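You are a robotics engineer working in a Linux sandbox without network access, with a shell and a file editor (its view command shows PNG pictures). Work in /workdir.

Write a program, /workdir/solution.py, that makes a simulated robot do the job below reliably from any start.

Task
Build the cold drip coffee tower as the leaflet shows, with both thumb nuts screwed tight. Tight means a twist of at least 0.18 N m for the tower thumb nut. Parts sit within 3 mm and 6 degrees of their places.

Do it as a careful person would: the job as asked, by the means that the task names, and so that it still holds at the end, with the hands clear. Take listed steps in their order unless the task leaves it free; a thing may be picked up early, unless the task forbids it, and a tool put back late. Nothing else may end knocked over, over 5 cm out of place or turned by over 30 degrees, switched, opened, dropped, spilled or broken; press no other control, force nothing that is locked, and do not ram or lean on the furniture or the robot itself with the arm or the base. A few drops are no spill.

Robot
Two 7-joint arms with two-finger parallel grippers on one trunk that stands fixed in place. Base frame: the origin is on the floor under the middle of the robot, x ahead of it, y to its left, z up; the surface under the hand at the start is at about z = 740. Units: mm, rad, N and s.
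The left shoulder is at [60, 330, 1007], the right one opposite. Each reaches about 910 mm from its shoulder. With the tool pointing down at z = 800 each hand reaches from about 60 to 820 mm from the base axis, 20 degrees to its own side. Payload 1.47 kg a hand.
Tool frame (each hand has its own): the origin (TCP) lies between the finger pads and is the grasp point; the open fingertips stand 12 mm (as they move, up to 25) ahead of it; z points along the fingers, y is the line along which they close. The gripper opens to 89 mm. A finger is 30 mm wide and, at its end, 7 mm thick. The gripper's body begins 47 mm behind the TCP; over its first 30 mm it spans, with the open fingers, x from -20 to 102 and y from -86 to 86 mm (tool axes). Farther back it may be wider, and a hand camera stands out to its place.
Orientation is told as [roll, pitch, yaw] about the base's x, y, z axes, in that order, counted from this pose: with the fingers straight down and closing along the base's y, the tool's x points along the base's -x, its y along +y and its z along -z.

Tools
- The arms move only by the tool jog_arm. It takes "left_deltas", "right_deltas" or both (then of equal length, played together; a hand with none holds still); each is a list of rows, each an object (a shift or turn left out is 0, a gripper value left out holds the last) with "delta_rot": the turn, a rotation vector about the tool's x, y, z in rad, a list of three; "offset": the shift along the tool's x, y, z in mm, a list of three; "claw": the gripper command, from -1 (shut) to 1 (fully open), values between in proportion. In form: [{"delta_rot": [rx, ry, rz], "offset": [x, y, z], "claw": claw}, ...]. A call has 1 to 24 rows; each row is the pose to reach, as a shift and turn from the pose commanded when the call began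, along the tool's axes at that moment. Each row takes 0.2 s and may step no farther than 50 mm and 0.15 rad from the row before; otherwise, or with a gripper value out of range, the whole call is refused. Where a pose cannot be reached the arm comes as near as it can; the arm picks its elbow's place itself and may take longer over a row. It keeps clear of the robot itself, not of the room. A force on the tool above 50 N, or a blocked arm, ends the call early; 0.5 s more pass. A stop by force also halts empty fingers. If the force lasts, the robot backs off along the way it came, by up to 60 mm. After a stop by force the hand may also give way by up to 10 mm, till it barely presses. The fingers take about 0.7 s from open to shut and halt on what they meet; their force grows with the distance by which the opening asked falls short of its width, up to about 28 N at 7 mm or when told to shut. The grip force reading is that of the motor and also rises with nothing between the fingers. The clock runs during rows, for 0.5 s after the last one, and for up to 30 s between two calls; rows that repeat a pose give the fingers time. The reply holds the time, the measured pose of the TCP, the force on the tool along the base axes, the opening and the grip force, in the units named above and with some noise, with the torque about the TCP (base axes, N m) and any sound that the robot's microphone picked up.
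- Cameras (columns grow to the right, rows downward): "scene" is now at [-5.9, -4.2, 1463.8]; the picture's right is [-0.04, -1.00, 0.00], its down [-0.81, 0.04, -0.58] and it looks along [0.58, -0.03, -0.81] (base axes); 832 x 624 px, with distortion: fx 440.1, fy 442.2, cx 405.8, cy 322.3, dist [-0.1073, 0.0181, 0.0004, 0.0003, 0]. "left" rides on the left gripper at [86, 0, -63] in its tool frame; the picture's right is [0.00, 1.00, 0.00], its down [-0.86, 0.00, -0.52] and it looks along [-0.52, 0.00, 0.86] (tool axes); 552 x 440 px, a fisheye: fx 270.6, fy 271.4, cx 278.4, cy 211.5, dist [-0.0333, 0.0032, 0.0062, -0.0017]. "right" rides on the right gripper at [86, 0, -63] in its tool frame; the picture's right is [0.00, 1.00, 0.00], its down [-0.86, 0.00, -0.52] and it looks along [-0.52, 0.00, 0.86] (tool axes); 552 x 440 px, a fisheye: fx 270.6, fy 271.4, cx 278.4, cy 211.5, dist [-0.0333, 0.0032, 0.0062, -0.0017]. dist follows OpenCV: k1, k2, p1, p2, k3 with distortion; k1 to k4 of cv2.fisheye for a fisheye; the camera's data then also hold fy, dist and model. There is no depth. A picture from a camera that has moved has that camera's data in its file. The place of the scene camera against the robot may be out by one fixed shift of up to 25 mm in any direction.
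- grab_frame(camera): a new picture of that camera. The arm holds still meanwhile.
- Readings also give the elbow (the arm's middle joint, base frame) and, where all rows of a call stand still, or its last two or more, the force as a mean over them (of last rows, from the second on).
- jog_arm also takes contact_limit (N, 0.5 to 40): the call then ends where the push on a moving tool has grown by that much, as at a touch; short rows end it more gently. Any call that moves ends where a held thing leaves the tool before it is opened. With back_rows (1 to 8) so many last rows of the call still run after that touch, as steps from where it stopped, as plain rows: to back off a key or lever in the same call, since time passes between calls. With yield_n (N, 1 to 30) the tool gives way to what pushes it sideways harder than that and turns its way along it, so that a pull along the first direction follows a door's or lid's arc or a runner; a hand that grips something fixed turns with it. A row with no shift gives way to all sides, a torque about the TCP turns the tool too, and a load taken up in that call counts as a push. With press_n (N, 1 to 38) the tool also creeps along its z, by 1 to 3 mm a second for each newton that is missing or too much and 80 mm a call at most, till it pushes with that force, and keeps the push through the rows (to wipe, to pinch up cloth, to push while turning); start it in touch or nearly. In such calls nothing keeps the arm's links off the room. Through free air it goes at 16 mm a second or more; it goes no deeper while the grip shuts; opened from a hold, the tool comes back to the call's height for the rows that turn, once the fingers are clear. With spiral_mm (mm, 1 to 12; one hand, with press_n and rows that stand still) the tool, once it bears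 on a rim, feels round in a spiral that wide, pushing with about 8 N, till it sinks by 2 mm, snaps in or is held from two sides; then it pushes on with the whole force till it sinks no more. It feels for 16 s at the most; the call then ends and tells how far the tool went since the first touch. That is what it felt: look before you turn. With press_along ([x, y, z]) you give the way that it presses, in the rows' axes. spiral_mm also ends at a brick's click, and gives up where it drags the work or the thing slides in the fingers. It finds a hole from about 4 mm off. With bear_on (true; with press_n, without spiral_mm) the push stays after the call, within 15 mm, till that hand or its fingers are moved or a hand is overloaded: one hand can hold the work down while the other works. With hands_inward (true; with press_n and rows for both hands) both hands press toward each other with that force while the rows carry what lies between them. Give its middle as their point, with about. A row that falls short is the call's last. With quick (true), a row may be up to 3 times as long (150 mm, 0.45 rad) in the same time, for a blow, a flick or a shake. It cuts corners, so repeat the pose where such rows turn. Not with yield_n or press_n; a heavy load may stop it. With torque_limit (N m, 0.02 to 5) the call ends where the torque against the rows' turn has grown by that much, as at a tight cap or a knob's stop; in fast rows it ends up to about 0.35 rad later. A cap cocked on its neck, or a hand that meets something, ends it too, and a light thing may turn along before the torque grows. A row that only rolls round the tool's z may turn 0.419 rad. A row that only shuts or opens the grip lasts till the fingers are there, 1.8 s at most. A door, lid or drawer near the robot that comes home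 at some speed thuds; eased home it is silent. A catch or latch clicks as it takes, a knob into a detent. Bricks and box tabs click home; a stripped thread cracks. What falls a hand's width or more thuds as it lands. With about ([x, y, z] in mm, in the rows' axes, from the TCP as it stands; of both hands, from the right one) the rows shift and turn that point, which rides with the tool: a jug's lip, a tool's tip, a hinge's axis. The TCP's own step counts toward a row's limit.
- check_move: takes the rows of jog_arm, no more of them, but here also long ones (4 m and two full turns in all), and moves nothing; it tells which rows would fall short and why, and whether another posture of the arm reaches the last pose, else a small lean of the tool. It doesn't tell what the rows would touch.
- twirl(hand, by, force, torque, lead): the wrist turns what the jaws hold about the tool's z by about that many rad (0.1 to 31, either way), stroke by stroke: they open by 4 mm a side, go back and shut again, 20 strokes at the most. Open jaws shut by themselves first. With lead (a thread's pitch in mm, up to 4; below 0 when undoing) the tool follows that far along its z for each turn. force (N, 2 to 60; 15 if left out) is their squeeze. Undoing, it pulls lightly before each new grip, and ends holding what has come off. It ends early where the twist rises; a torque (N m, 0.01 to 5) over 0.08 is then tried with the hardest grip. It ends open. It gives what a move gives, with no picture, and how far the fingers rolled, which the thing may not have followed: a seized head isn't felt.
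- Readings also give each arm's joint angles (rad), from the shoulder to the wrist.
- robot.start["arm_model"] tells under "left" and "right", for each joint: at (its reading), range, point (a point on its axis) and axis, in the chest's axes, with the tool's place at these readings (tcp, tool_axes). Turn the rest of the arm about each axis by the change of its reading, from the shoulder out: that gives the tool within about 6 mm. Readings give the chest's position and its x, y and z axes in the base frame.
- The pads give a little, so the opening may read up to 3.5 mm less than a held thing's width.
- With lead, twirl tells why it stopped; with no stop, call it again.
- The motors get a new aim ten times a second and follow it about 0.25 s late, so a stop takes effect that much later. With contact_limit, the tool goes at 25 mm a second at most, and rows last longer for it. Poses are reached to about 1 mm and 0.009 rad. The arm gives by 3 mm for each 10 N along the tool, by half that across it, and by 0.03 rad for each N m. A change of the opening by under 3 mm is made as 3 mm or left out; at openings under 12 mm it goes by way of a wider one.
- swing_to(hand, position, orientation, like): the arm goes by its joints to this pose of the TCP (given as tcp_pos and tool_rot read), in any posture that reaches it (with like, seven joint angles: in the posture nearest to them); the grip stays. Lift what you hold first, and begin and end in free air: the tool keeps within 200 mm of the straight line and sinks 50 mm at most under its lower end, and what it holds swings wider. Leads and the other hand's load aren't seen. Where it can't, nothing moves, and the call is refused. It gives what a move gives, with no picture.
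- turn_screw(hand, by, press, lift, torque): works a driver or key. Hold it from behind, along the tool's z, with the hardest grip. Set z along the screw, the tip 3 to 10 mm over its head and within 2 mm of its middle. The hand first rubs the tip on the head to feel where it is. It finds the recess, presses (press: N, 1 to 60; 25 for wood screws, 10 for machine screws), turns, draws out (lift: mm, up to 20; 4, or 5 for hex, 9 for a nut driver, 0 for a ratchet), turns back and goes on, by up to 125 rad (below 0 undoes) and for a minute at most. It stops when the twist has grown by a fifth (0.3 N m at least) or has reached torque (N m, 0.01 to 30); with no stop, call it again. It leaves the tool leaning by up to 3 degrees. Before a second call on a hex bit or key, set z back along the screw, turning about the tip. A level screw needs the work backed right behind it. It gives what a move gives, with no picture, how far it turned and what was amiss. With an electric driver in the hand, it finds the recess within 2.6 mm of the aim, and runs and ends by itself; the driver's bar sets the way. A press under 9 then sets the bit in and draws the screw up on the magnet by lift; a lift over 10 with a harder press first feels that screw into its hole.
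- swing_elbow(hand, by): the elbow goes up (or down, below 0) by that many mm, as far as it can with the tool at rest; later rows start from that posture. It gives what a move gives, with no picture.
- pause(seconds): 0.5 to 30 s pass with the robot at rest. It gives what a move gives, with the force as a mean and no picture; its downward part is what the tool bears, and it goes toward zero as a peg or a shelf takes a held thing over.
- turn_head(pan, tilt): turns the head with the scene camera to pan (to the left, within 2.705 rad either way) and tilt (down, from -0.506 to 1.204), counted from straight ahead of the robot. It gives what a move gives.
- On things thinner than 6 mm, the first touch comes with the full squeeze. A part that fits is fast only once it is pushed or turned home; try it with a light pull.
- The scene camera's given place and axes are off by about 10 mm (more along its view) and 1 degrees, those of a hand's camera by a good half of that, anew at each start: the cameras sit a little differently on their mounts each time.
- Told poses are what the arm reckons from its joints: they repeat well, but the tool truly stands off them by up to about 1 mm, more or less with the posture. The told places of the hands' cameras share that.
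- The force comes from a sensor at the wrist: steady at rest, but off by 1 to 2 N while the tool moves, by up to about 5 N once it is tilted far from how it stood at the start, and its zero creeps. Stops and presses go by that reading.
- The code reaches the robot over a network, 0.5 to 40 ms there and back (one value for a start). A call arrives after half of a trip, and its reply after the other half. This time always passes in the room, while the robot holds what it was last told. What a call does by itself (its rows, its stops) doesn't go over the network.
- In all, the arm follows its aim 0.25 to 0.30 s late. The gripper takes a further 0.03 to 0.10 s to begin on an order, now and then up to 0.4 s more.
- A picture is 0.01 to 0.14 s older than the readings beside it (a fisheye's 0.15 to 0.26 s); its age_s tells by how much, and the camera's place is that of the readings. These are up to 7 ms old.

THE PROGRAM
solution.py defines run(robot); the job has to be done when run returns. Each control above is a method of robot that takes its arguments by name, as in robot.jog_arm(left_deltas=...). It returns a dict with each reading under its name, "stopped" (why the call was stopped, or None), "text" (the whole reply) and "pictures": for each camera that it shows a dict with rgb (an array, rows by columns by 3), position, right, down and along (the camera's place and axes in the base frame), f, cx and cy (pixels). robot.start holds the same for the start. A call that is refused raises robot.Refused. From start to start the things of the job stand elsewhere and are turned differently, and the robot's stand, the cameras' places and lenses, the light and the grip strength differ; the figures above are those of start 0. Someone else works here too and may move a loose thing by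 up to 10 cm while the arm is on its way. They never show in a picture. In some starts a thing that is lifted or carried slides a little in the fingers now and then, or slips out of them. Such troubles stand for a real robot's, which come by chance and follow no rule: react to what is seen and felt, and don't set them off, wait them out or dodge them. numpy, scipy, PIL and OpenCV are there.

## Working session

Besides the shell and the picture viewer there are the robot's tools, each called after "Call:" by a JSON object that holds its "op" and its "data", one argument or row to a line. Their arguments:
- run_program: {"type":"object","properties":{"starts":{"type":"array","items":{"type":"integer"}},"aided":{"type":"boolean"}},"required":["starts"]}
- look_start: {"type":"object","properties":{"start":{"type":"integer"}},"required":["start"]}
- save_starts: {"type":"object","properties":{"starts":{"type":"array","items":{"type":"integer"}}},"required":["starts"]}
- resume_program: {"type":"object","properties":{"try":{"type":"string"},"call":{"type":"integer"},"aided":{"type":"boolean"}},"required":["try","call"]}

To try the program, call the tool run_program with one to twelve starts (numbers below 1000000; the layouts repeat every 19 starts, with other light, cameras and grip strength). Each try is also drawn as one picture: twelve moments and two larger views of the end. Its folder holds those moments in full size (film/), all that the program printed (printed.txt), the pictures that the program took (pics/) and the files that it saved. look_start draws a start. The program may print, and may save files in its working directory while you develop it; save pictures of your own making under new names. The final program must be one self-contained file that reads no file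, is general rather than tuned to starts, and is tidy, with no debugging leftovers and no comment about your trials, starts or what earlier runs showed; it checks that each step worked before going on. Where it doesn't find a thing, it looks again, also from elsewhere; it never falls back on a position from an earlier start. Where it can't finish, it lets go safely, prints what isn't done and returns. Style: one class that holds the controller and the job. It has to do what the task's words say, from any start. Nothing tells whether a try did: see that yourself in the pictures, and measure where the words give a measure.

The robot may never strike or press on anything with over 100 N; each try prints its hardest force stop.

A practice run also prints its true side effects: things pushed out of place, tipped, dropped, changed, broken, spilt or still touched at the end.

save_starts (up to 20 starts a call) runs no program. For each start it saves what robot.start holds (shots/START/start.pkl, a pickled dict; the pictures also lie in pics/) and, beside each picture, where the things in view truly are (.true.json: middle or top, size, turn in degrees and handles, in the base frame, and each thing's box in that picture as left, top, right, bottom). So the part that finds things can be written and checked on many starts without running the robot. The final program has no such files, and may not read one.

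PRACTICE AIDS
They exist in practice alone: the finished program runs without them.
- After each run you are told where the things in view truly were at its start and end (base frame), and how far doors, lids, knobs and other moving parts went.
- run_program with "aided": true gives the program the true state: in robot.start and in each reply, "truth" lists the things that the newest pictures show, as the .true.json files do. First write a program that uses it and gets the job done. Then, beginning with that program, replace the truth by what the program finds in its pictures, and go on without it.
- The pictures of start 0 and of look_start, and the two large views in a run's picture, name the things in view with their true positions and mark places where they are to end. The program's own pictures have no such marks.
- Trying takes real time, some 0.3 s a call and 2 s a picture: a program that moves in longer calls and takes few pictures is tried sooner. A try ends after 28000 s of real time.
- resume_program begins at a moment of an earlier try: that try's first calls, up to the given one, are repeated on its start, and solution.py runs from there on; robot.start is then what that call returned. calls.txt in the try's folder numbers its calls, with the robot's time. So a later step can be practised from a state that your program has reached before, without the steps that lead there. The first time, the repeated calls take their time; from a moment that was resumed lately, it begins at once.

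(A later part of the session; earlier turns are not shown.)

```bash
cd /workdir && cat src/00_head.py src/10_geom.py src/20_camera.py src/30_fit.py
```

```text
"""Builds the cold drip coffee tower in the order of its leaflet.

The hand cameras are calibrated on a survey of the table. Every part is then found by its colour
and outline, gripped in a way that suits both its spot and its seat, measured in the hand, and
lowered into the seat under a force limit. Units: mm, rad, N.
"""
import heapq
import itertools

import cv2
import numpy as np
from scipy import ndimage
from scipy.optimize import least_squares
from scipy.spatial.transform import Rotation

Record = type("Record", (), {"__init__": lambda self, **fields: vars(self).update(fields)})
UP = np.array([0.0, 0.0, 1.0])
SIDE = {"left": 1, "right": -1}
TOOL_DOWN = np.diag([-1.0, 1.0, -1.0])
CAMERA_PLACE = np.array([86.1, 0.0, -62.7])
CAMERA_AXES = Rotation.from_matrix([[0, 1, 0], [-0.8553, 0, -0.5182], [-0.5182, 0, 0.8553]]).as_matrix()
AREA = np.array([[200.0, -760.0], [960.0, 700.0]])
VOXEL, LAYERS = 4.0, 26
CLUTTER_LOW, CLUTTER_STEP = np.array([460.0, -840.0, 20.0]), 10.0
ROD_X, ROD_TOP, SLAB = 66.0, 204.0, 22.0


def cylinder(radius, z0, z1, x=0.0):
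    """A solid as centre, half sizes and a flag for being round."""
    return [x, 0.0, (z0 + z1) / 2, radius, radius, (z1 - z0) / 2, 1.0]


def box(x0, x1, y0, y1, z0, z1):
    return [(x0 + x1) / 2, (y0 + y1) / 2, (z0 + z1) / 2, abs(x1 - x0) / 2, abs(y1 - y0) / 2, abs(z1 - z0) / 2, 0.0]


def shape(colour, count, solids, holes=(), rests=(), band=None, plug=0.0):
    """A kind of thing, with its origin under its middle.

    holes: rims as (x, z, radius). rests: tilts in degrees, besides upright, at which it can lie.
    band: radius and heights of the wall that the fingers take. plug: how deep it enters its seat.
    """
    solids = np.array(solids)
    return Record(colour=colour, count=count, solids=solids, holes=holes, rests=rests, band=band, plug=plug,
                  height=(solids[:, 2] + solids[:, 5]).max(), radius=np.hypot(solids[:, 3], solids[:, 4] * (1 - solids[:, 6])).max())


SHAPES = {
    "base": shape("slate", 1, [box(-95, 95, -50, 50, 0, SLAB)] + [cylinder(3.9, SLAB, ROD_TOP, x) for x in (-ROD_X, ROD_X)],
                  [(0, SLAB, 28)]),
    "plate": shape("red", 2, [box(-85, 85, -26, 26, 0, 10)], [(-ROD_X, 10, 4.7), (0, 10, 15.5), (ROD_X, 10, 4.7)], band=(26, 0, 10)),
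    "block": shape("table", 1, [box(-100, 100, -30, 30, 0, 22)], [(-65, 22, 6), (0, 22, 10.5)]),
    "rack": shape("table", 1, [box(-115, 115, -30, 30, 0, 12)] + [cylinder(4, 12, 32, x) for x in (-90, -30, 30, 90)]),
    "flask": shape("blue", 1, [cylinder(10, 0, 12), cylinder(27, 12, 62)], [(0, 62, 25)], (35, 72, 90, 180), (27, 12, 62), 12),
    "funnel": shape("white", 1, [cylinder(24, 0, 6), cylinder(27, 6, 15)], [], (180,), (27, 6, 15), 6),
    "spreader": shape("black", 1, [cylinder(19, 0, 6), cylinder(24, 6, 16)], [], (180,), (24, 6, 16), 6),
    "basket": shape("steel", 1, [cylinder(21, 0, 27), cylinder(24, 27, 37)], [(0, 37, 20)], (83, 180), (24, 27, 37), 27),
    "beaker": shape("glass", 1, [cylinder(27, 0, 55)], [(0, 55, 25)], (90,), (27, 0, 55), 6),
    "nozzle": shape("brass", 1, [cylinder(3.3, 0, 9), cylinder(14.5, 9, 18), cylinder(19, 18, 33)], [(0, 33, 11)],
                    (40, 64, 90, 180), (19, 18, 33), 9),
    "nut": shape("brass", 2, [cylinder(12.8, 0, 14)], [(0, 14, 4.6)], (90,), (13, 0, 14)),
    "cup": shape("amber", 1, [cylinder(14.5, 0, 8), cylinder(24, 8, 42)], [(0, 42, 22)], (40, 90, 180), (24, 8, 42), 8),
    "lid": shape("red", 1, [cylinder(24, 0, 6), cylinder(27, 6, 12.5), cylinder(8, 12.5, 27)], [], (143, 180), (8, 12.5, 27), 6),
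    "post": shape("red", 4, [cylinder(9.8, 0, 75)], [(0, 0, 4.6), (0, 75, 4.6)], (90,), (10, 0, 75)),
}
# These look the same from both ends. The nut takes its thread from one end only, which is felt on the rod.
REVERSIBLE = ("plate", "post", "nut")
# Tilts in degrees at which a fallen part is let go, so that it comes to stand, or else to lie on its side.
LEANS = {"nut": (40, 104), "funnel": (68, 77, 85), "spreader": (68, 77, 85), "lid": (40, 68, 77),
         "basket": (30, 83), "beaker": (25, 90)}

# Colours as (log red/green, log green/blue, log green) less those of the table top.
# Each entry is a stretch from one such colour to another, and the spread around it.
COLOURS = {
    "table": [((-0.02, -0.10, 0.12), (0.07, 0.17, -0.55), (0.018, 0.035, 0.10))],
    "red": [((0.13, -0.21, -0.45), (0.45, -0.03, -1.00), (0.05, 0.06, 0.20)),
            ((0.30, 0.15, -0.80), (0.54, 0.17, -1.55), (0.07, 0.08, 0.22))],
    "brass": [((0.02, 0.58, 0.05), (0.30, 1.30, -0.90), (0.07, 0.17, 0.28))],
    "amber": [((0.09, 0.11, -0.13), (0.27, 0.46, -0.46), (0.025, 0.06, 0.08)),
              ((0.02, -0.12, 0.03), (0.09, 0.10, -0.13), (0.015, 0.04, 0.07))],
    "blue": [((-0.24, -0.35, -0.05), (-0.48, -0.58, -0.50), (0.06, 0.08, 0.16))],
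    "glass": [((-0.08, -0.11, 0.02), (-0.19, -0.20, -0.10), (0.017, 0.04, 0.08))],
    "white": [((-0.11, -0.21, 0.17), (-0.125, -0.26, 0.34), (0.015, 0.03, 0.07))],
    "steel": [((-0.13, -0.27, 0.10), (-0.12, -0.23, -0.60), (0.02, 0.04, 0.10))],
    "slate": [((-0.17, -0.32, -0.40), (-0.16, -0.28, -0.70), (0.017, 0.035, 0.10))],
    "black": [((-0.15, -0.30, -0.80), (-0.14, -0.28, -1.25), (0.022, 0.04, 0.12))],
}
# From log red, green and blue to brightness and two hues, weighted so that shading counts less than colour.
CONTRAST = np.float32([[40, 270, 135], [40, -270, 135], [40, 0, -270]])
COLOUR_INDEX = {name: i for i, name in enumerate(COLOURS)}


# The steps of the leaflet after the base: part, height of its foot above the table, and places along the base.
STEPS = (("beaker", 16, (0,)), ("funnel", 65, (0,)), ("post", 22, (-ROD_X, ROD_X)), ("plate", 97, (0,)),
         ("cup", 99, (0,)), ("basket", 114, (0,)), ("spreader", 145, (0,)), ("post", 107, (-ROD_X, ROD_X)),
         ("plate", 182, (0,)), ("nut", 192, (-ROD_X, ROD_X)), ("nozzle", 174, (0,)), ("flask", 195, (0,)), ("lid", 251, (0,)))
ON_RODS = ("post", "plate", "nut")
THREAD_PITCH, THREAD_LENGTH, NUT_TORQUE = 1.25, 7.0, 0.25

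# Poses of the tool are x, y, z, yaw, tilt and roll. These are the left hand's, with z above the table.
PARK = (300, 400, 360, np.pi, 0, 0)
SURVEY = [(x, y, 320, np.pi + yaw, tilt, 0) for x, y, yaw, tilt in (
    (360, 470, 0, -0.25), (590, 470, 0, -0.45), (480, 300, 1.5, 0), (620, 150, 0, -0.45),
    (470, 200, -1.5, -0.1), (450, 300, -2.7, -0.1), (450, 250, -1.2, -0.5), (360, 120, 0, -0.25))]
FULLY_OPEN, LONGEST_STRETCH, STEEPEST = 89.0, 640.0, 1.2
HOVER, GAP, RELEASE, TOUCH, PLAY = 70.0, 22.0, 10.0, 4.5, 1.0
NUT_REACH, TRAIL, SEATED = 662.0, 124.0, 0.35
SURVEY_SHIFTS = ((0, 0, 0, 0, 0, 0), (-40, 60, -50, 0.5, 0.2, 0), (20, -50, -70, -0.5, -0.1, 0))
PECKS = [(r * np.cos(a), r * np.sin(a)) for r, n in ((1.1, 6), (2.2, 11)) for a in np.arange(n) * 2 * np.pi / n]


class Trouble(Exception):
    """A step did not work out as planned."""


class ColdDripTower:
    """The controller and the job."""

    def __init__(self, robot):
        self.robot = robot
        self.reading = robot.start
        self.arms = {hand: self.arm_model(robot.start["arm_model"][hand], robot.start["chest position"]) for hand in SIDE}
        self.mount = {hand: np.zeros(6) for hand in SIDE}
        self.table = 740.0
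        self.top = self.clutter = self.load = None
        self.features = np.zeros((0, 3))
        self.things, self.tower, self.doubted, self.refuted = [], [], [], []
        self.stencils, self.skins = {}, {}
        self.tight, self.unfolded, self.mapped = 0, False, False

    # ------------------------------------------------------------------ solids

    @staticmethod
    def turn(vector):
        return Rotation.from_rotvec(vector).as_matrix()

    @classmethod
    def least_turn(cls, a, b):
        """The least turn that takes the direction a to the direction b."""
        axis = np.cross(a, b)
        return cls.turn(axis * np.arctan2(np.linalg.norm(axis), np.dot(a, b)) / (np.linalg.norm(axis) + 1e-12))

    @staticmethod
    def thing(kind, p, R):
        return Record(kind=kind, solids=SHAPES[kind].solids, p=np.array(p, float), R=np.array(R, float), score=0.0,
                      sided=kind not in REVERSIBLE)

    @classmethod
    def copy(cls, thing):
        return cls.thing(thing.kind, thing.p, thing.R)

    @classmethod
    def flipped(cls, thing):
        """A copy of a thing, turned end over end in its place."""
        return cls.thing(thing.kind, 2 * cls.middle(thing) - thing.p, thing.R * [-1, 1, -1])

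    @classmethod
    def flip(cls, thing):
        flipped = cls.flipped(thing)
        thing.p, thing.R = flipped.p, flipped.R

    @staticmethod
    def yaw(thing):
        return np.arctan2(thing.R[1, 0], thing.R[0, 0])

    @staticmethod
    def tilt(thing):
        """How many degrees a thing is from upright."""
        return np.degrees(np.arccos(np.clip(thing.R[2, 2], -1, 1)))

    @staticmethod
    def middle(thing):
        return thing.p + thing.R[:, 2] * SHAPES[thing.kind].height / 2

    @staticmethod
    def fingertip(opening):
        """How far the fingertips stand ahead of the TCP."""
        return np.sqrt(55 ** 2 - (opening / 2 - 8.1) ** 2) - 29.2

    @classmethod
    def gripper(cls, opening):
        """The hand as boxes in the tool frame."""
        tip, gap = cls.fingertip(opening), opening / 2
        solids = [box(-24, 33, -53, 53, -80, -47), box(-34, 37, -52, 52, -150, -80), box(-40, 40, -42, 52, -200, -150),
                  box(-58, -34, -17, 17, -121, -83), box(75, 111, -14, 14, -99, -66)]
        solids += [box(x, x + 10, -7, 7, z - 18, z) for x, z in zip((37, 47, 57, 67), (-108, -102, -95, -89))]
        for s in (-1, 1):
            solids += [box(-15, 15, s * gap, s * (gap + 7), tip - 10, tip),
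                       box(-15, 15, s * gap, s * (gap + 13), tip - 44, tip - 10),
                       box(-16, 16, s * min(gap, 16 + 0.3 * gap), s * (gap + 19), -47, tip - 43),
                       box(-8, 8, s * (gap + 10), s * (gap + 32), tip - 70, tip - 54),
                       box(-8, 8, s * (gap + 10), s * (gap + 48), tip - 95, tip - 68)]
        return np.array(solids)

    @staticmethod
    def gather(bodies):
        """Centres, axes, half sizes and roundness of all solids of these bodies, in the base frame."""
        if not bodies:
            return np.zeros((0, 3)), np.zeros((0, 3, 3)), np.zeros((0, 3)), np.zeros(0, bool)
        solids = np.vstack([b.solids for b in bodies])
        return (np.vstack([b.solids[:, :3] @ b.R.T + b.p for b in bodies]),
                np.vstack([np.broadcast_to(b.R, (len(b.solids), 3, 3)) for b in bodies]), solids[:, 3:6], solids[:, 6] > 0)

    @classmethod
    def distance(cls, points, bodies, beyond=60.0):
        """Signed distance of points from the nearest of the bodies, capped at beyond."""
        flat = points.reshape(-1, 3)
        best = np.full(len(flat), beyond)
        low, high = flat.min(0), flat.max(0)
        for centre, axes, half, is_round in zip(*cls.gather(bodies)):
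            extent = np.abs(axes) @ half + beyond
            if (centre + extent < low).any() or (centre - extent > high).any():
                continue
            near = np.flatnonzero((np.abs(flat - centre) < extent).all(1))
            q = np.abs((flat[near] - centre) @ axes)
            q = np.c_[np.hypot(q[:, 0], q[:, 1]), q[:, 2]] - half[1:] if is_round else q - half
            best[near] = np.minimum(best[near], np.linalg.norm(np.maximum(q, 0), axis=1) + np.minimum(q.max(1), 0))
        return best.reshape(points.shape[:-1])

    @classmethod
    def hidden(cls, eye, points, bodies, grow):
        """Which points lie behind one of the bodies, each grown by that much, as seen from the eye."""
        centre, axes, half, is_round = cls.gather(bodies)
        if not len(points) or not len(centre):
            return np.zeros(len(points), bool)
        ray = points.mean(0) - eye
        along = np.clip((centre - eye) @ ray / (ray @ ray), 0, 1)
        spread = np.linalg.norm(points - points.mean(0), axis=1).max() + abs(grow)
        near = np.linalg.norm(eye + along[:, None] * ray - centre, axis=1) < np.linalg.norm(half, axis=1) + spread
        axes, half, is_round = axes[near], half[near, None] + grow, is_round[near, None]
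        o = (eye - centre[near])[:, None] @ axes
        d = (points - eye) @ axes + 1e-9
        first, second = (-half - o) / d, (half - o) / d
        enter, leave = np.minimum(first, second).max(2), np.maximum(first, second).min(2)
        a, b = (d[..., :2] ** 2).sum(2), (o * d)[..., :2].sum(2)
        root = np.sqrt(np.maximum(b * b - a * ((o[..., :2] ** 2).sum(2) - half[..., 0] ** 2), 0))
        enter = np.where(is_round, np.maximum(enter, (-b - root) / a), enter)
        leave = np.where(is_round, np.minimum(leave, (-b + root) / a), leave)
        return ((enter < leave) & (enter < 1) & (leave > 0)).any(0)

    @classmethod
    def skin(cls, solids, step):
        """Points about that far apart on the surfaces of solids."""
        points = []
        for *centre, hx, hy, hz, is_round in solids:
            x, y, z = (np.linspace(-h, h, int(np.ceil(2 * h / step)) + 1) for h in (hx, hy, hz))
            if is_round:
                angle = np.linspace(0, 2 * np.pi, max(8, int(2 * np.pi * hx / step)), endpoint=False)
                grid = np.array([(hx * np.cos(a), hx * np.sin(a), h) for a in angle for h in z])
            else:
                grid = np.array(list(itertools.product(x, y, z)))
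                grid = grid[np.isclose(np.abs(grid), [hx, hy, hz]).any(1)]
            points.append(grid + centre)
        points = np.vstack(points)
        return points[cls.distance(points, [Record(solids=solids, p=np.zeros(3), R=np.eye(3))]) > -1]

    @classmethod
    def outline(cls, thing, eye, step):
        """Points and tangents along those edges and flanks of a thing that it shows to the eye."""
        local = thing.R.T @ (eye - thing.p)
        lines, rims = [], list(SHAPES[thing.kind].holes)
        for *centre, hx, hy, hz, is_round in thing.solids:
            centre, half = np.array(centre), np.array([hx, hy, hz])
            if is_round:
                if hx > 4:
                    rims += [(centre[0], centre[2] + s * hz, hx) for s in (-1, 1)]
                x, y = local[:2] - centre[:2]
                if np.hypot(x, y) > 1.2 * hx:
                    for a in np.arctan2(y, x) + np.array([-1, 1]) * np.arccos(hx / np.hypot(x, y)):
                        lines.append((centre + [hx * np.cos(a), hx * np.sin(a), 0], UP, hz))
            else:
                for axis, s, t in itertools.product(range(3), (-1, 1), (-1, 1)):
                    lines.append((centre + half * np.roll([0, s, t], axis), np.eye(3)[axis], half[axis]))
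        points, tangents = [], []
        for centre, direction, half in lines:
            n = max(1, int(2 * half / step))
            points.append(centre + np.outer((np.arange(n) + 0.5) / n * 2 - 1, direction) * max(half - 1.5, 0))
            tangents.append(np.tile(direction, (n, 1)))
        for x, z, radius in rims:
< truncated lines 280-296 >
...=np.array(picture["position"], float), dist=picture["dist"], colours=None, carried=[],
                      focal=np.array([picture["f"], picture["fy"]]), centre=np.array([picture["cx"], picture["cy"]]))
        view.smooth = cv2.GaussianBlur(view.rgb.astype(np.float32), (0, 0), 0.6)
        view.grain = self.edge_field(cv2.GaussianBlur(np.log(view.smooth + 30) @ CONTRAST, (0, 0), 0.7), 3.0)
        self.aim(view, self.mount[hand])
        return view

    def aim(self, view, mount):
        """Sets the camera's true place and axes: the told ones, corrected by how it sits on its mount."""
        view.eye = view.told_eye + view.told.T @ mount[3:]
        view.axes = self.turn(mount[:3]) @ view.told

    @staticmethod
    def lens(view, angle):
        k, a = view.dist, angle * angle
        return 1 + a * (k[0] + a * (k[1] + a * (k[2] + a * k[3])))

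    def project(self, view, points):
        local = (points - view.eye.astype(points.dtype)) @ view.axes.T.astype(points.dtype)
        radius = np.hypot(local[..., 0], local[..., 1]) + 1e-6
        angle = np.minimum(np.arctan2(radius, local[..., 2]), 1.4)
        return local[..., :2] * (angle * self.lens(view, angle) / radius)[..., None] * view.focal + view.centre

    def rays(self, view, pixels):
        """Unit directions through pixels, in the camera's axes."""
        flat = (pixels - view.centre) / view.focal
        angle = radius = np.linalg.norm(flat, axis=-1, keepdims=True) + 1e-9
        for _ in range(6):
            angle = radius / self.lens(view, angle)
        return np.concatenate([flat * np.sin(angle) / radius, np.cos(angle)], -1)

    @staticmethod
    def sample(image, pixels):
        """The image's values at pixels given as rows by columns by two; zero outside it."""
        pixels = pixels.astype(np.float32)
        if image.ndim == 2 or image.shape[2] <= 4:
            return cv2.remap(image, pixels, None, cv2.INTER_LINEAR)
        return np.dstack([cv2.remap(image[..., i:i + 4], pixels, None, cv2.INTER_LINEAR) for i in range(0, image.shape[2], 4)])

    @staticmethod
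    def in_picture(view, pixels):
        size = np.array(view.rgb.shape[1::-1])
        return (pixels > 5).all(-1) & (pixels < size - 6).all(-1) & (np.linalg.norm(pixels - size / 2, axis=-1) < 0.485 * size[0])

    def free_pixels(self, view):
        """One where the picture shows the room, zero where it shows the hand or nothing."""
        rows, columns = view.rgb.shape[:2]
        pixels = np.stack(np.meshgrid(np.arange(1.5, columns, 4), np.arange(1.5, rows, 4)), -1)
        far = view.eye + 400 * self.rays(view, pixels).reshape(-1, 3) @ view.axes
        free = self.in_picture(view, pixels) & ~self.hidden(view.eye, far, [view.fingers], 4.0).reshape(pixels.shape[:2])
        return cv2.resize(free.astype(np.float32), (columns, rows), interpolation=cv2.INTER_NEAREST)

    @staticmethod
    def edge_field(image, faint):
        """Edge direction as a doubled angle's cosine and sine, fading to zero on edges weaker than faint."""
        gx, gy = (cv2.Sobel(image, cv2.CV_32F, *order, scale=1 / 8) for order in ((1, 0), (0, 1)))
        xx, yy, xy = (gx * gx).sum(2), (gy * gy).sum(2), (gx * gy).sum(2)
        return np.dstack([xx - yy, 2 * xy]) / (xx + yy + faint ** 2)[..., None]

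    def colours(self, view):
        """For each pixel the chance of each named colour, and a last channel for the pixel being usable, in 255ths."""
        if view.colours is None:
            log = np.log(view.smooth + 8)
            tone = np.dstack([log[..., 0] - log[..., 1], log[..., 1] - log[..., 2], log[..., 1]])
            free = self.free_pixels(view)
            x, y = np.meshgrid(np.arange(320, 760, 4.0), np.arange(-560, 460, 4.0))
            pixels = self.project(view, np.dstack([x, y, np.full_like(x, self.table)]))
            top = self.sample(tone, pixels)[self.sample(free, pixels) > 0.99]
            warm = top[(top[:, 0] > 0.03) & (top[:, 0] < 0.3) & (top[:, 1] > 0.13) & (top[:, 1] < 0.6)]
            tone -= np.median(warm if len(warm) > 100 else tone[free > 0], axis=0)
            chances = np.zeros(tone.shape[:2] + (len(COLOURS),), np.float32)
            for i, stretches in enumerate(COLOURS.values()):
                for start, end, spread in np.float32(stretches):
                    span, offset = (end - start) / spread, (tone - start) / spread
                    offset -= np.clip(offset @ span / (span @ span), 0, 1)[..., None] * span
                    weight = 1 / (spread.prod() * (1 + np.linalg.norm(span) / 2.5))
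                    chances[..., i] += weight * (1 + (offset ** 2).sum(2) / 8) ** -5.5
            chances *= (free / (chances.sum(2) + 0.3))[..., None]
            view.colours = np.uint8(255 * np.dstack([chances, free]) + 0.5)
        return view.colours

    def normals(self, view, points, tangents):
        """The pixels of edge points and the unit normals of the edge there."""
        pixels = self.project(view, points)
        along = self.project(view, points + 0.1 * tangents) - pixels
        return pixels, along[:, ::-1] * [1, -1] / (np.linalg.norm(along, axis=1, keepdims=True) + 1e-9)

    def find_edges(self, image, pixels, normals, reach):
        """How far along its normal each pixel has an edge, and how much that edge is to be trusted."""
        steps = np.arange(-reach - 1, reach + 1.01, 0.5)
        line = pixels[:, None] + steps[:, None] * normals[:, None]
        beside = (normals[:, ::-1] * [1, -1])[:, None]
        profile = sum(self.sample(image, line + s * beside) for s in (-1, 0, 1)) / 3
        slope = np.linalg.norm(profile[:, 2:] - profile[:, :-2], axis=2)
        before, here, after, steps = slope[:, :-2], slope[:, 1:-1], slope[:, 2:], steps[2:-2]
        merit = ((here >= before) & (here > after)) * here / (here + 12) * np.exp(-0.5 * (steps / reach) ** 2)
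        pick = np.arange(len(pixels)), merit.argmax(1)
        before, here, after = before[pick], here[pick], after[pick]
        offset = steps[pick[1]] + np.clip(0.25 * (before - after) / np.minimum(before - 2 * here + after, -1e-6), -0.25, 0.25)
        return offset, (merit[pick] > 0) * here ** 2 / (here ** 2 + 6.0 ** 2)

    def calibrate(self, hand, views):
        """Finds how a camera sits on its mount from features that its views share and from the open fingertips."""
        sift, found = cv2.SIFT_create(1500, contrastThreshold=0.015), []
        for view in views:
            rows, columns = np.indices(view.rgb.shape[:2])
            mask = self.in_picture(view, np.dstack([columns, rows])) & ((rows < 225) | ((rows < 330) & (abs(columns - view.centre[0]) < 75)))
            keys, marks = sift.detectAndCompute(cv2.cvtColor(view.rgb, cv2.COLOR_RGB2GRAY), mask.astype(np.uint8))
            found.append((self.rays(view, np.array([key.pt for key in keys]) - 0.25), marks))
        pairs = [(i, j, found[i][0][a.queryIdx], found[j][0][a.trainIdx])
                 for i, j in itertools.combinations(range(len(views)), 2)
                 for a, b in cv2.BFMatcher().knnMatch(found[i][1], found[j][1], k=2) if a.distance < 0.75 * b.distance]
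        first, second, ray_a, ray_b = map(np.array, zip(*pairs))
        told_eyes, told = np.array([v.told_eye for v in views]), np.array([v.told for v in views])

        def mismatch(mount):
            eyes, axes = told_eyes + mount[3:] @ told, self.turn(mount[:3]) @ told
            a, b = (ray_a[:, None] @ axes[first])[:, 0], (ray_b[:, None] @ axes[second])[:, 0]
            between = eyes[second] - eyes[first]
            scale = np.sqrt((np.cross(a, between) ** 2 + np.cross(b, between) ** 2).sum(1))
            return np.r_[(np.cross(a, b) * between).sum(1) / scale * views[0].focal[0], mount[:3] / 0.03, mount[3:] / 15]

        view = views[0]
        still = Record(smooth=np.median([v.smooth for v in views], axis=0), grain=np.mean([v.grain for v in views], axis=0))
        points, tangents = self.finger_edges(view, pads=True)
        shifts = np.mgrid[-14:15, -14:15, -26:27:2].reshape(3, -1).T
        pixels = self.project(view, np.float32(points - (shifts @ view.told)[:, None]))
        mount = np.r_[0, 0, 0, shifts[self.alignment(still, pixels, self.normals(view, points, tangents)[1]).sum(1).argmax()]]
        points, tangents = self.finger_edges(view, pads=False)
        for reach, scale in ((4, 2.0), (4, 1.0), (3, 0.5), (2, 0.5)):
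            self.aim(view, mount)
            pixels, normals = self.normals(view, points, tangents)
            offset, trust = self.find_edges(still.smooth, pixels, normals, reach)

            def errors(trial):
                self.aim(view, trial)
                miss = trust * (((self.project(view, points) - pixels) * normals).sum(1) - offset)
                return np.r_[mismatch(trial), np.tile(miss / (reach / 2), 12)]

            mount = least_squares(errors, mount, loss="cauchy", f_scale=scale, x_scale=[0.003] * 3 + [1] * 3).x
        self.mount[hand] = mount
        for view in views:
            self.aim(view, mount)
        eyes, axes = np.array([v.eye for v in views]), np.array([v.axes for v in views])
        a, b, between = (ray_a[:, None] @ axes[first])[:, 0], (ray_b[:, None] @ axes[second])[:, 0], eyes[second] - eyes[first]
        across = np.cross(a, b)
        depth = (np.cross(between, b) * across).sum(1) / ((across ** 2).sum(1) + 1e-9)
        self.features = np.vstack([self.features, (eyes[first] + a * depth[:, None])[np.abs(mismatch(mount)[:-6]) < 1.5]])

    def finger_edges(self, view, pads):
        """Points and tangents along the outer edge and the end of each finger, and with pads also around its pad."""
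        tip, gap = self.fingertip(view.opening), view.opening / 2
        edges = []
        for s in (-1, 1):
            edges += [((15, s * (gap + 7.6), tip - z), (0, 0, 1)) for z in np.linspace(2, 8, 7)]
            edges += [((15, s * (gap + y), tip - 1.8), (0, 1, 0)) for y in np.linspace(3, 6, 7)]
            edges += [((x, s * gap, tip - 1.8), (1, 0, 0)) for x in np.linspace(-11, 11, 7 * pads)]
            edges += [((-15, s * gap, tip - z), (0, 0, 1)) for z in np.linspace(6, 30, 7 * pads)]
        points, tangents = np.array(edges).transpose(1, 0, 2) @ view.fingers.R.T
        return points + view.fingers.p, tangents

    # ------------------------------------------------------------------ measuring things

    def seen_edges(self, view, things, others, step):
        """Those outline points of things that the picture should show, with their pixels and normals."""
        points, tangents = map(np.vstack, zip(*[self.outline(thing, view.eye, step) for thing in things]))
        keep = self.in_picture(view, self.project(view, points))
        keep[keep] = ~self.hidden(view.eye, points[keep], [view.fingers] + view.carried, 1.0)
        keep[keep] = ~self.hidden(view.eye, points[keep], list(others) + (things if len(things) > 1 else []), -0.3)
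        return (points[keep], *self.normals(view, points[keep], tangents[keep]))

    def best_views(self, thing, views, count):
        """The views that show a thing largest and nearest their middle."""
        def worth(view):
            local = view.axes @ (self.middle(thing) - view.eye)
            pixel = self.project(view, self.middle(thing)[None])
            clear = self.in_picture(view, pixel)[0] and not self.hidden(view.eye, self.middle(thing)[None], [view.fingers], 0.0)[0]
            return clear * (0.5 + local[2] / np.linalg.norm(local)) / np.linalg.norm(local)
        return [view for view in sorted(views, key=worth, reverse=True)[:count] if worth(view) > 0 or len(views) == 1]

    def alignment(self, view, pixels, normals):
        """From one where the picture's edges at rows of pixels have these normals, to minus one where they run across."""
        x, y = normals.T
        return (self.sample(view.grain, pixels) * np.c_[x * x - y * y, 2 * x * y]).sum(2)

    def support(self, things, views, others=()):
        """How well edges in the pictures follow the outlines of things, from zero to one, and on how many points."""
        agreement = []
        for view in views:
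            points, pixels, normals = self.seen_edges(view, things, others, 4.0)
            if len(points):
                offset, trust = self.find_edges(view.smooth, pixels, normals, 2)
                agreement.append(trust * np.exp(-offset ** 2 / 0.8) * (1 + self.alignment(view, pixels[None], normals)[0]) / 2)
        count = sum(map(len, agreement))
        return (np.concatenate(agreement).mean() if count else 0.0), count

    def hue(self, thing, views):
        """How much of what the pictures show of a thing has its colour, from zero to one."""
        points = np.vstack([(self.skin(solid[None], 7.0) - solid[:3]) * 0.75 + solid[:3] for solid in thing.solids]) @ thing.R.T + thing.p
        total = np.array([0.0, 1.0])
        for view in self.best_views(thing, views, 7):
            shown = points[~self.hidden(view.eye, points, self.others(thing), 0.0)]
            if len(shown):
                total += self.sample(self.colours(view)[..., [COLOUR_INDEX[SHAPES[thing.kind].colour], -1]], self.project(view, shown)[None])[0].sum(0)
        return total[0] / total[1]

    def fit(self, things, views, spread, reaches, others=(), frame=np.eye(3)):
        """Moves things as one body until their outlines lie on edges of the pictures.

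        spread: how far they are likely to be off, as a turn and a shift along the axes of frame.
        reaches: how many pixels away edges are looked for in each round.
        """
        total, stiffness = np.zeros(6), np.diag(1 / np.square(spread))
        for reach in reaches:
            pivot, slopes, offsets, trusts = self.middle(things[0]), [], [], []
            for view in views:
                points, pixels, normals = self.seen_edges(view, things, others, 3.0 if reach < 3 else 5.0)
                if len(points):
                    offset, trust = self.find_edges(view.smooth, pixels, normals, reach)
                    push = np.stack([((self.project(view, points + 0.1 * axis) - pixels) * normals).sum(1) / 0.1 for axis in frame.T], 1)
                    slopes.append(np.c_[np.cross((points - pivot) @ frame, push), push])
                    offsets.append(offset)
                    trusts.append(trust)
            if not slopes:
                return
            slopes, offsets, trusts, step = np.vstack(slopes), np.concatenate(offsets), np.concatenate(trusts), np.zeros(6)
            for scale in np.array([1.0, 0.5, 0.3, 0.3]) * reach:
                weighted = slopes.T * trusts / (1 + ((offsets - slopes @ step) / scale) ** 2) / scale ** 2 / 4
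                step = np.linalg.solve(weighted @ slopes + stiffness, weighted @ offsets - stiffness @ total)
            total += step
            turn = self.turn(frame @ step[:3])
            for thing in things:
                thing.p, thing.R = turn @ (thing.p - pivot) + pivot + frame @ step[3:], turn @ thing.R
```

```bash
cd /workdir && cat src/35_find.py
```

```text
    # ------------------------------------------------------------------ finding things

    def colour_volume(self, views, images, layers):
        """For each voxel over the table, the share of the views that show each colour of their images there."""
        x, y = np.meshgrid(*[np.arange(a, b, VOXEL, dtype=np.float32) for a, b in zip(*AREA)], indexing="ij")
        volume = np.zeros((images[0].shape[2] - 1,) + x.shape + (layers,), np.float16)
        for layer in range(layers):
            grid = np.dstack([x, y, np.full_like(x, self.table + VOXEL * (layer + 0.5))])
            total = sum(self.sample(image, self.project(view, grid)) / np.float32(255) for view, image in zip(views, images))
            volume[..., layer] = np.moveaxis(total[..., :-1] / np.maximum(total[..., -1:], min(2.5, len(views))), 2, 0)
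        return volume

    def silhouettes(self, view, things, grow):
        """One where things, each grown by that much, cover the picture."""
        covered = np.zeros(view.rgb.shape[:2], np.uint8)
        for thing in things:
            for solid in thing.solids + grow * np.array([0, 0, 0, 1, 1, 1, 0]):
                pixels = self.project(view, self.skin(solid[None], 12.0) @ thing.R.T + thing.p)
                cv2.fillConvexPoly(covered, cv2.convexHull(np.int32(pixels)), 1)
        return covered

    def rest_pose(self, kind, tilt, yaw):
        """A thing of that kind lying at that tilt on the plane z = 0, with its middle over the origin."""
        thing = self.thing(kind, np.zeros(3), self.turn(UP * yaw) @ self.turn([0, np.radians(tilt), 0]))
        thing.p -= np.r_[self.middle(thing)[:2], self.lowest(thing)]
        return thing

    def lowest(self, thing):
        centre, axes, half, is_round = self.gather([thing])
        up = np.abs(axes[:, 2])
        sideways = np.where(is_round, np.hypot(up[:, 0], up[:, 1]) * half[:, 0], (up[:, :2] * half[:, :2]).sum(1))
        return (centre[:, 2] - sideways - up[:, 2] * half[:, 2]).min()

    def stencil(self, kind, tilt, yaw):
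        """Voxels, counted from the spot that it rests on, inside a thing and in a shell around it."""
        if (kind, tilt, yaw) not in self.stencils:
            voxels = np.mgrid[-14:15, -14:15, 0:LAYERS].reshape(3, -1).T
            gap = self.distance((voxels + [0, 0, 0.5]) * VOXEL, [self.rest_pose(kind, tilt, yaw)])
            order = np.random.default_rng(0).permutation
            self.stencils[kind, tilt, yaw] = order(voxels[gap < -0.5])[:160], order(voxels[(gap > 3) & (gap < 9)])[:240]
        return self.stencils[kind, tilt, yaw]

    def floor(self, spots, but=None):
        """Height of what a part would stand on at these spots: the table, or a flat thing that lies on it."""
        height = np.full(len(spots), self.table)
        for thing in self.things:
            *_, length, width, half_height, is_round = thing.solids[0]
            if not is_round and thing is not but and thing not in self.tower[1:]:
                local = (spots[:, :2] - thing.p[:2]) @ thing.R[:2, :2]
                height[(np.abs(local) < [length, width]).all(1)] = self.table + 2 * half_height
        return height

    def edge_scores(self, thing, shifts, views):
        """How well the edges of the views follow a thing's outline when it is moved by each of the shifts."""
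        total, count = np.zeros(len(shifts)), 30
        for view in views:
            points, pixels, normals = self.seen_edges(view, [thing], [], 7.0)
            if len(points):
                total += self.alignment(view, self.project(view, np.float32(points + shifts[:, None])), normals).sum(1)
                count += len(points)
        return total / count

    def round_guesses(self, kind, tilts, views, volume, lift=0.0):
        """Poses at which a round part matches a patch of its colour and the edges around it."""
        shape, guesses = SHAPES[kind], []
        volume = np.pad(np.float32(volume[COLOUR_INDEX[shape.colour]]), ((14, 14), (14, 14), (0, 6)))
        stride, flat = np.array(volume.strides) // volume.itemsize, volume.ravel()
        patches, count = ndimage.label(ndimage.uniform_filter(volume, 3).max(2)[14:-14, 14:-14] > 0.3)
        for cells in (np.argwhere(patches == i + 1) for i in range(count)):
            spots = AREA[0] + cells * VOXEL
            cells, spots = cells[self.over_table(spots, 0)], spots[self.over_table(spots, 0)]
            spots = np.c_[spots, np.maximum(self.floor(spots), self.table + lift)]
            first = (cells + 14) @ stride[:2] + np.round((spots[:, 2] - self.table) / VOXEL).astype(int)
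            for tilt in tilts if len(cells) > 4 else ():
                yaws = np.arange(0, np.pi if kind in REVERSIBLE else 2 * np.pi, np.pi / 18) if tilt % 180 else [0.0]
                scores = np.zeros((len(yaws), len(cells)))
                for yaw, score in zip(yaws, scores):
                    inside, shell = (flat[first[:, None] + voxels @ stride].mean(1) for voxels in self.stencil(kind, tilt, yaw))
                    likely = (inside > 0.3) & (inside > shell + 0.05)
                    if likely.any():
                        thing = self.rest_pose(kind, tilt, yaw)
                        thing.p += spots[likely].mean(0)
                        shifts = spots[likely] - spots[likely].mean(0)
                        score[likely] = (inside - shell)[likely] / 2 + self.edge_scores(thing, shifts, self.best_views(thing, views, 7))
                for _ in range(shape.count):
                    i, j = np.unravel_index(scores.argmax(), scores.shape)
                    if scores[i, j] > 0.3:
                        guesses.append(self.rest_pose(kind, tilt, yaws[i]))
                        guesses[-1].p += spots[j]
                        guesses[-1].score = scores[i, j]
                        scores[:, np.linalg.norm(spots - spots[j], axis=1) < 20] = 0
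        return sorted(guesses, key=lambda thing: -thing.score)[:2 * shape.count + len(tilts)]

    def flat_guesses(self, kind, views):
        """Poses at which the top face of an oblong thing matches edges and colour at its height."""
        shape = SHAPES[kind]
        length, width, half_height = shape.solids[0, 3:6]
        x, y = np.meshgrid(*[np.arange(a, b, 2, dtype=np.float32) for a, b in zip(*AREA)])
        grid = np.dstack([x, y, np.full_like(x, self.table + 2 * half_height)])
        total = np.zeros(x.shape + (4,), np.float32)
        for view in views:
            pixels = self.project(view, grid)
            colour, free = self.sample(self.colours(view)[..., [COLOUR_INDEX[shape.colour], -1]], pixels).transpose(2, 0, 1) / 255
            edges = self.edge_field(cv2.GaussianBlur(self.sample(view.smooth, pixels), (0, 0), 0.8), 4.0)
            total += np.dstack([edges * free[..., None], colour, free])
        field = total[..., :3] / np.maximum(total[..., 3:], min(2.5, len(views)))
        u, v = np.meshgrid(*[np.arange(-124, 125, 2.0)] * 2)
        yaws, scores, guesses = np.zeros(x.shape), np.full(x.shape, -1.0), []
        for yaw in np.arange(0, np.pi, np.pi / 60):
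            along, across = np.abs(u * np.cos(yaw) + v * np.sin(yaw)) - length, np.abs(v * np.cos(yaw) - u * np.sin(yaw)) - width
            ends, sides = (np.abs(along) < 1.5) & (across < -2), (np.abs(across) < 1.5) & (along < -2)
            rim, face = ends / ends.sum() * 0.3 - sides / sides.sum() * 0.7, np.maximum(along, across) < 0
            kernels = rim * np.cos(2 * yaw), rim * np.sin(2 * yaw), 0.5 * face / face.sum()
            score = sum(cv2.filter2D(field[..., i], -1, kernels[i], borderType=cv2.BORDER_CONSTANT) for i in range(3))
            yaws[score > scores], scores = yaw, np.maximum(score, scores)
        for _ in range(shape.count + 3):
            i = np.unravel_index(scores.argmax(), scores.shape)
            guesses.append(self.thing(kind, [x[i], y[i], self.table], self.turn(UP * yaws[i])))
            scores[np.hypot(x - x[i], y - y[i]) < 25] = -1
        return guesses

    def stray_guesses(self, kind, views):
        """Poses, at any lean and height, at which a part fills a patch of its colour that no known thing accounts for."""
        shape, guesses = SHAPES[kind], []
        alike = [thing for thing in self.things if SHAPES[thing.kind].colour == shape.colour]
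        images = [self.colours(view)[..., [COLOUR_INDEX[shape.colour], -1]] * (1 - self.silhouettes(view, alike, 1.5))[..., None] for view in views]
        volume = np.float32(self.colour_volume(views, images, 72)[0])
        smooth = ndimage.uniform_filter(volume, 3)
        cells = np.argwhere(smooth > 0.15)
        spots = np.r_[AREA[0], self.table + VOXEL / 2] + cells * VOXEL
        ceiling = self.table + np.where(np.linalg.norm((spots - self.tower[0].p)[:, :2], axis=1) < 130, 300, 110)
        if len(cells):
            taken = (self.gap(spots + 20 * UP, [], 20.0) < 5) | (self.distance(spots, self.things, 10.0) < 4)
            smooth[tuple(cells[taken | ~self.over_table(spots, 0) | (spots[:, 2] > ceiling)].T)] = 0
        for _ in range(3):
            peak = np.unravel_index(smooth.argmax(), smooth.shape)
            if smooth[peak] > 0.25:
                patches = ndimage.label(smooth > 0.65 * smooth[peak])[0]
                guesses += self.fillings(kind, volume, np.argwhere(patches == patches[peak]).mean(0))
                smooth[ndimage.binary_dilation(patches == patches[peak], iterations=6)] = 0
        for thing in guesses + guesses:
            self.loosen(thing, views)
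        return [thing for thing in sorted(guesses, key=lambda thing: -thing.score)[:40] if self.plausible(thing)][:3]

    def fillings(self, kind, volume, cell):
        """Poses, climbed to from all sides, in which a part fills the colour volume around a cell."""
        shape, rng, poses = SHAPES[kind], np.random.default_rng(0), []
        cloud = rng.uniform(-1, 1, (20000, 3)) * (np.r_[shape.solids[:, 3:5].max(0), shape.height / 2] + 9)
        gap = self.distance(cloud, [self.thing(kind, -UP * shape.height / 2, np.eye(3))])
        cloud = np.vstack([cloud[gap < -0.5][:100], cloud[(gap > 3) & (gap < 9)][:100]]).T / VOXEL
        stout = 1.4 < shape.height / shape.radius < 2.8
        for R in Rotation.random(40, rng).as_matrix():
            middle = cell
            for spread in np.outer(np.linspace(1, 0.1, 10), np.arange(60) > 0)[..., None]:
                turns = self.turn(rng.normal(0, 0.06 if stout else 0.4, (60, 3)) * spread) @ R
                middles = middle + rng.normal(0, 2, (60, 3)) * spread
                share = ndimage.map_coordinates(volume, (turns @ cloud + middles[..., None]).transpose(1, 0, 2), order=1)
                best = (share[:, :100].sum(1) - share[:, 100:].sum(1)).argmax()
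                R, middle = turns[best], middles[best]
            poses.append(self.thing(kind, np.r_[AREA[0], self.table + VOXEL / 2] + middle * VOXEL - R[:, 2] * shape.height / 2, R))
        return poses

    def measure(self, thing, views, shift, reaches):
        """Fits a loose thing to the views, free to move as it can on its support. Gives its edges' support."""
        others, views = self.others(thing), self.best_views(thing, views, 7)
        tipped = np.hypot(*thing.R[:2, 2]) > 0.03
        frame = self.turn(UP * np.arctan2(thing.R[1, 2], thing.R[0, 2]))
        turn = 0.03 * shift if tipped or not thing.solids[0, 6] else 1e-4
        self.fit([thing], views, [1e-4, 0.015 * shift if tipped else 1e-4, turn, shift, shift, 0.15 * shift], reaches, others, frame)
        return self.support([thing], views, others)[0]

    def loosen(self, thing, views):
        """Lets a thing take any lean and height where the views speak for it, as when it has fallen on another."""
        trial, others = self.copy(thing), self.others(thing)
        views = self.best_views(thing, views, 7)
        self.fit([trial], views, [0.15, 0.15, 0.1, 6, 6, 8], (7, 5, 4, 3, 2, 1.5), others)
        trial.score = self.support([trial], views, others)[0]
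        if trial.score > thing.score + 0.05 and self.lowest(trial) > self.table - 4:
            thing.p, thing.R, thing.score = trial.p, trial.R, trial.score

    def parting(self, thing, others):
        """How near a thing comes to the others, up to 60 mm."""
        return self.distance(self.skin(thing.solids, 6.0) @ thing.R.T + thing.p, others).min()

    def plausible(self, thing):
        """Whether a thing would be borne by something, and neither reach well into a known one nor lie in the clutter."""
        def inside(a, b):
            points = self.skin(a.solids, 8.0) @ a.R.T + a.p
            return (self.distance(np.vstack([points, (points + self.middle(a)) / 2]), [b], 10.0) < -2.5).mean() > 0.08
        near = [other for other in self.others(thing) if np.linalg.norm(other.p - thing.p) < 260]
        return ((self.lowest(thing) < self.table + 26 or self.parting(thing, near) < 4)
                and self.gap(self.middle(thing)[None] + 20 * UP, [], 20.0)[0] > 0
                and not any(inside(thing, other) or inside(other, thing) for other in near))

    def bluer_on_top(self, thing, views):
        """Whether the upper end of a glass looks bluer than the lower one, as it does when that is its floor."""
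        disc, leads = self.skin(np.array([cylinder(20, 0, 0)]), 4.0), []
        ends = np.stack([disc, disc + UP * SHAPES[thing.kind].height]) @ thing.R.T + thing.p
        for view in self.best_views(thing, views, 9):
            red, _, blue = np.log(self.sample(view.smooth, self.project(view, ends)) + 8).transpose(2, 0, 1)
            leads.append(np.diff((blue - red).mean(1)))
        return len(leads) > 0 and np.median(leads) > 0

    def adopt(self, guesses, views, least):
        """Takes over, best first, the guesses at missing things whose edges have at least that support in the views."""
        def merit(thing):
            refuted = any(other.kind == thing.kind and np.linalg.norm(self.middle(other) - self.middle(thing)) < 12 for other in self.refuted)
            far = min(np.linalg.norm((thing.p - arm.points[0])[:2]) for arm in self.arms.values()) > 850
            return thing.score + 0.03 * (thing.R[2, 2] > 0.99) - 0.1 * far - 0.3 * refuted

        if self.tower:
            guesses += [self.flipped(thing) for thing in guesses if thing.sided and thing.solids[0, 6]]
        for thing in guesses:
            thing.score = self.measure(thing, views, 4.0, (4, 3, 2))
            if self.tower:
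                self.loosen(thing, views)
        for thing in sorted(guesses, key=merit, reverse=True):
            if self.missing(thing.kind) and self.plausible(thing) and self.measure(thing, views, 2.0, (2, 1.5)) > least:
                if thing.kind == "beaker" and self.bluer_on_top(thing, views):
                    self.flip(thing)
                self.things.append(thing)

    def find(self, views):
        """Adds to the known things those that are missing and that the views show."""
        def missing(is_round):
            return [kind for kind, shape in SHAPES.items() if self.missing(kind) and shape.solids[0, 6] == is_round]

        def strays(kind):
            return self.stray_guesses(kind, views) if self.tower and SHAPES[kind].band else []

        volume = self.colour_volume(views, [self.colours(view) for view in views], LAYERS)
        if self.top is None:
            self.top = self.table_edges(np.float32(volume[COLOUR_INDEX["table"], :, :, 0]))
        self.adopt([thing for kind in missing(False) for thing in self.flat_guesses(kind, views) + strays(kind)], views, 0.38)
        if not self.tower:
            self.adopt([thing for kind in missing(True) for thing in self.round_guesses(kind, [0], views, volume)], views, 0.45)
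        self.adopt([thing for kind in missing(True)
                    for thing in self.round_guesses(kind, (0,) + SHAPES[kind].rests, views, volume) + strays(kind)], views, 0.3)
        self.adopt([thing for kind in missing(True) for lift in (11, 22)
                    for thing in self.round_guesses(kind, [0], views, volume, lift)], views, 0.38)

    def map_clutter(self, views):
        """Maps what else stands on the table: the space around its foot that no clear sight line passes through."""
        voxels = np.float32(CLUTTER_LOW + self.table * UP + CLUTTER_STEP * np.moveaxis(np.mgrid[:60, :168, :28], 0, -1))
        sights = np.zeros(voxels.shape[:3])
        for view in views:
            clear = (self.colours(view)[..., COLOUR_INDEX["table"]] > 100) | self.silhouettes(view, self.things, 4.0)
            clear = cv2.morphologyEx(clear, cv2.MORPH_OPEN, np.ones((7, 7))) * (self.colours(view)[..., -1] / np.float32(255))
            sights += self.sample(clear, self.project(view, voxels.reshape(len(voxels), -1, 3))).reshape(sights.shape)
        solid = sights < 0.8
        feet = solid[..., :2].all(2) & self.over_table(voxels[:, :, 0].reshape(-1, 3), 25).reshape(solid.shape[:2])
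        solid &= (ndimage.distance_transform_edt(~ndimage.binary_opening(feet, np.ones((3, 3)))) * CLUTTER_STEP < 90)[..., None]
        solid &= ~self.before_leaflet(voxels)
        solid = np.pad(ndimage.binary_opening(solid, np.ones((2, 2, 2))), ((0, 0), (0, 0), (0, 8)))
        if solid.any():
            self.clutter = (ndimage.distance_transform_edt(~solid) - 0.5) * CLUTTER_STEP

    def before_leaflet(self, points):
        """Which points lie in front of the leaflet: the plane that holds most of the features above the table."""
        marks = self.features[(np.abs(self.features - [750, 0, self.table + 170]) < [300, 700, 150]).all(1)]
        on_plane = np.zeros(len(marks), bool)
        for a, b, c in marks[np.random.default_rng(0).integers(len(marks), size=(300, 3))] if len(marks) else ():
            trial = np.cross(b - a, c - a)
            if abs(trial[0]) > 0.6 * np.linalg.norm(trial):
                trial /= -np.sign(trial[0]) * np.linalg.norm(trial)
                if (np.abs((marks - a) @ trial) < 4).sum() > on_plane.sum():
                    on_plane, origin, normal = np.abs((marks - a) @ trial) < 4, a, trial
        if on_plane.sum() < 60:
            return np.zeros(points.shape[:-1], bool)
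        return ((points - origin) @ normal > 4) & (np.abs(points[..., 1] - np.median(marks[on_plane, 1])) < 340)

    @staticmethod
    def table_edges(share):
        """The left, near and right edge of the table as outward normal and offset: where its colour ends along a line."""
        share = ndimage.gaussian_filter(np.pad(share, 4), 1.0)
        spots = AREA[0] + VOXEL * (np.indices(share.shape).reshape(2, -1).T - 4)
        slopes, edges = np.stack(np.gradient(share), -1).reshape(-1, 2), []
        for side in np.pi / 2 * np.arange(1, 4):
            lines = []
            for angle in side + np.linspace(-0.2, 0.2, 41):
                normal = np.array([np.cos(angle), np.sin(angle)])
                drops = np.bincount(np.int32((spots @ normal + 2000) / VOXEL + 0.5), -slopes @ normal)
                lines.append((drops.max(), *normal, 2000 - VOXEL * drops.argmax()))
            edges.append(max(lines)[1:])
        return np.array(edges)

    def over_table(self, spots, margin):
        """Which spots lie that far inside the edges of the table."""
        return (spots[:, :2] @ self.top[:, :2].T + self.top[:, 2]).max(1) < -margin

    def refute(self, thing):
        """Forgets a thing, and makes it less likely to be taken to be in that place again."""
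        self.things.remove(thing)
        self.refuted.append(thing)

    def known(self, kind):
        return [thing for thing in self.things if thing.kind == kind]

    def others(self, *things):
        """The known things besides these and the load."""
        return [other for other in self.things if other not in things and not (self.load and other is self.load.thing)]

    def loose(self, kind=None):
        """The things, or those of one kind, that are neither held nor part of the tower."""
        return [thing for thing in self.others(*self.tower) if kind in (None, thing.kind)]

    def missing(self, kind):
        return SHAPES[kind].count - len(self.known(kind))
```

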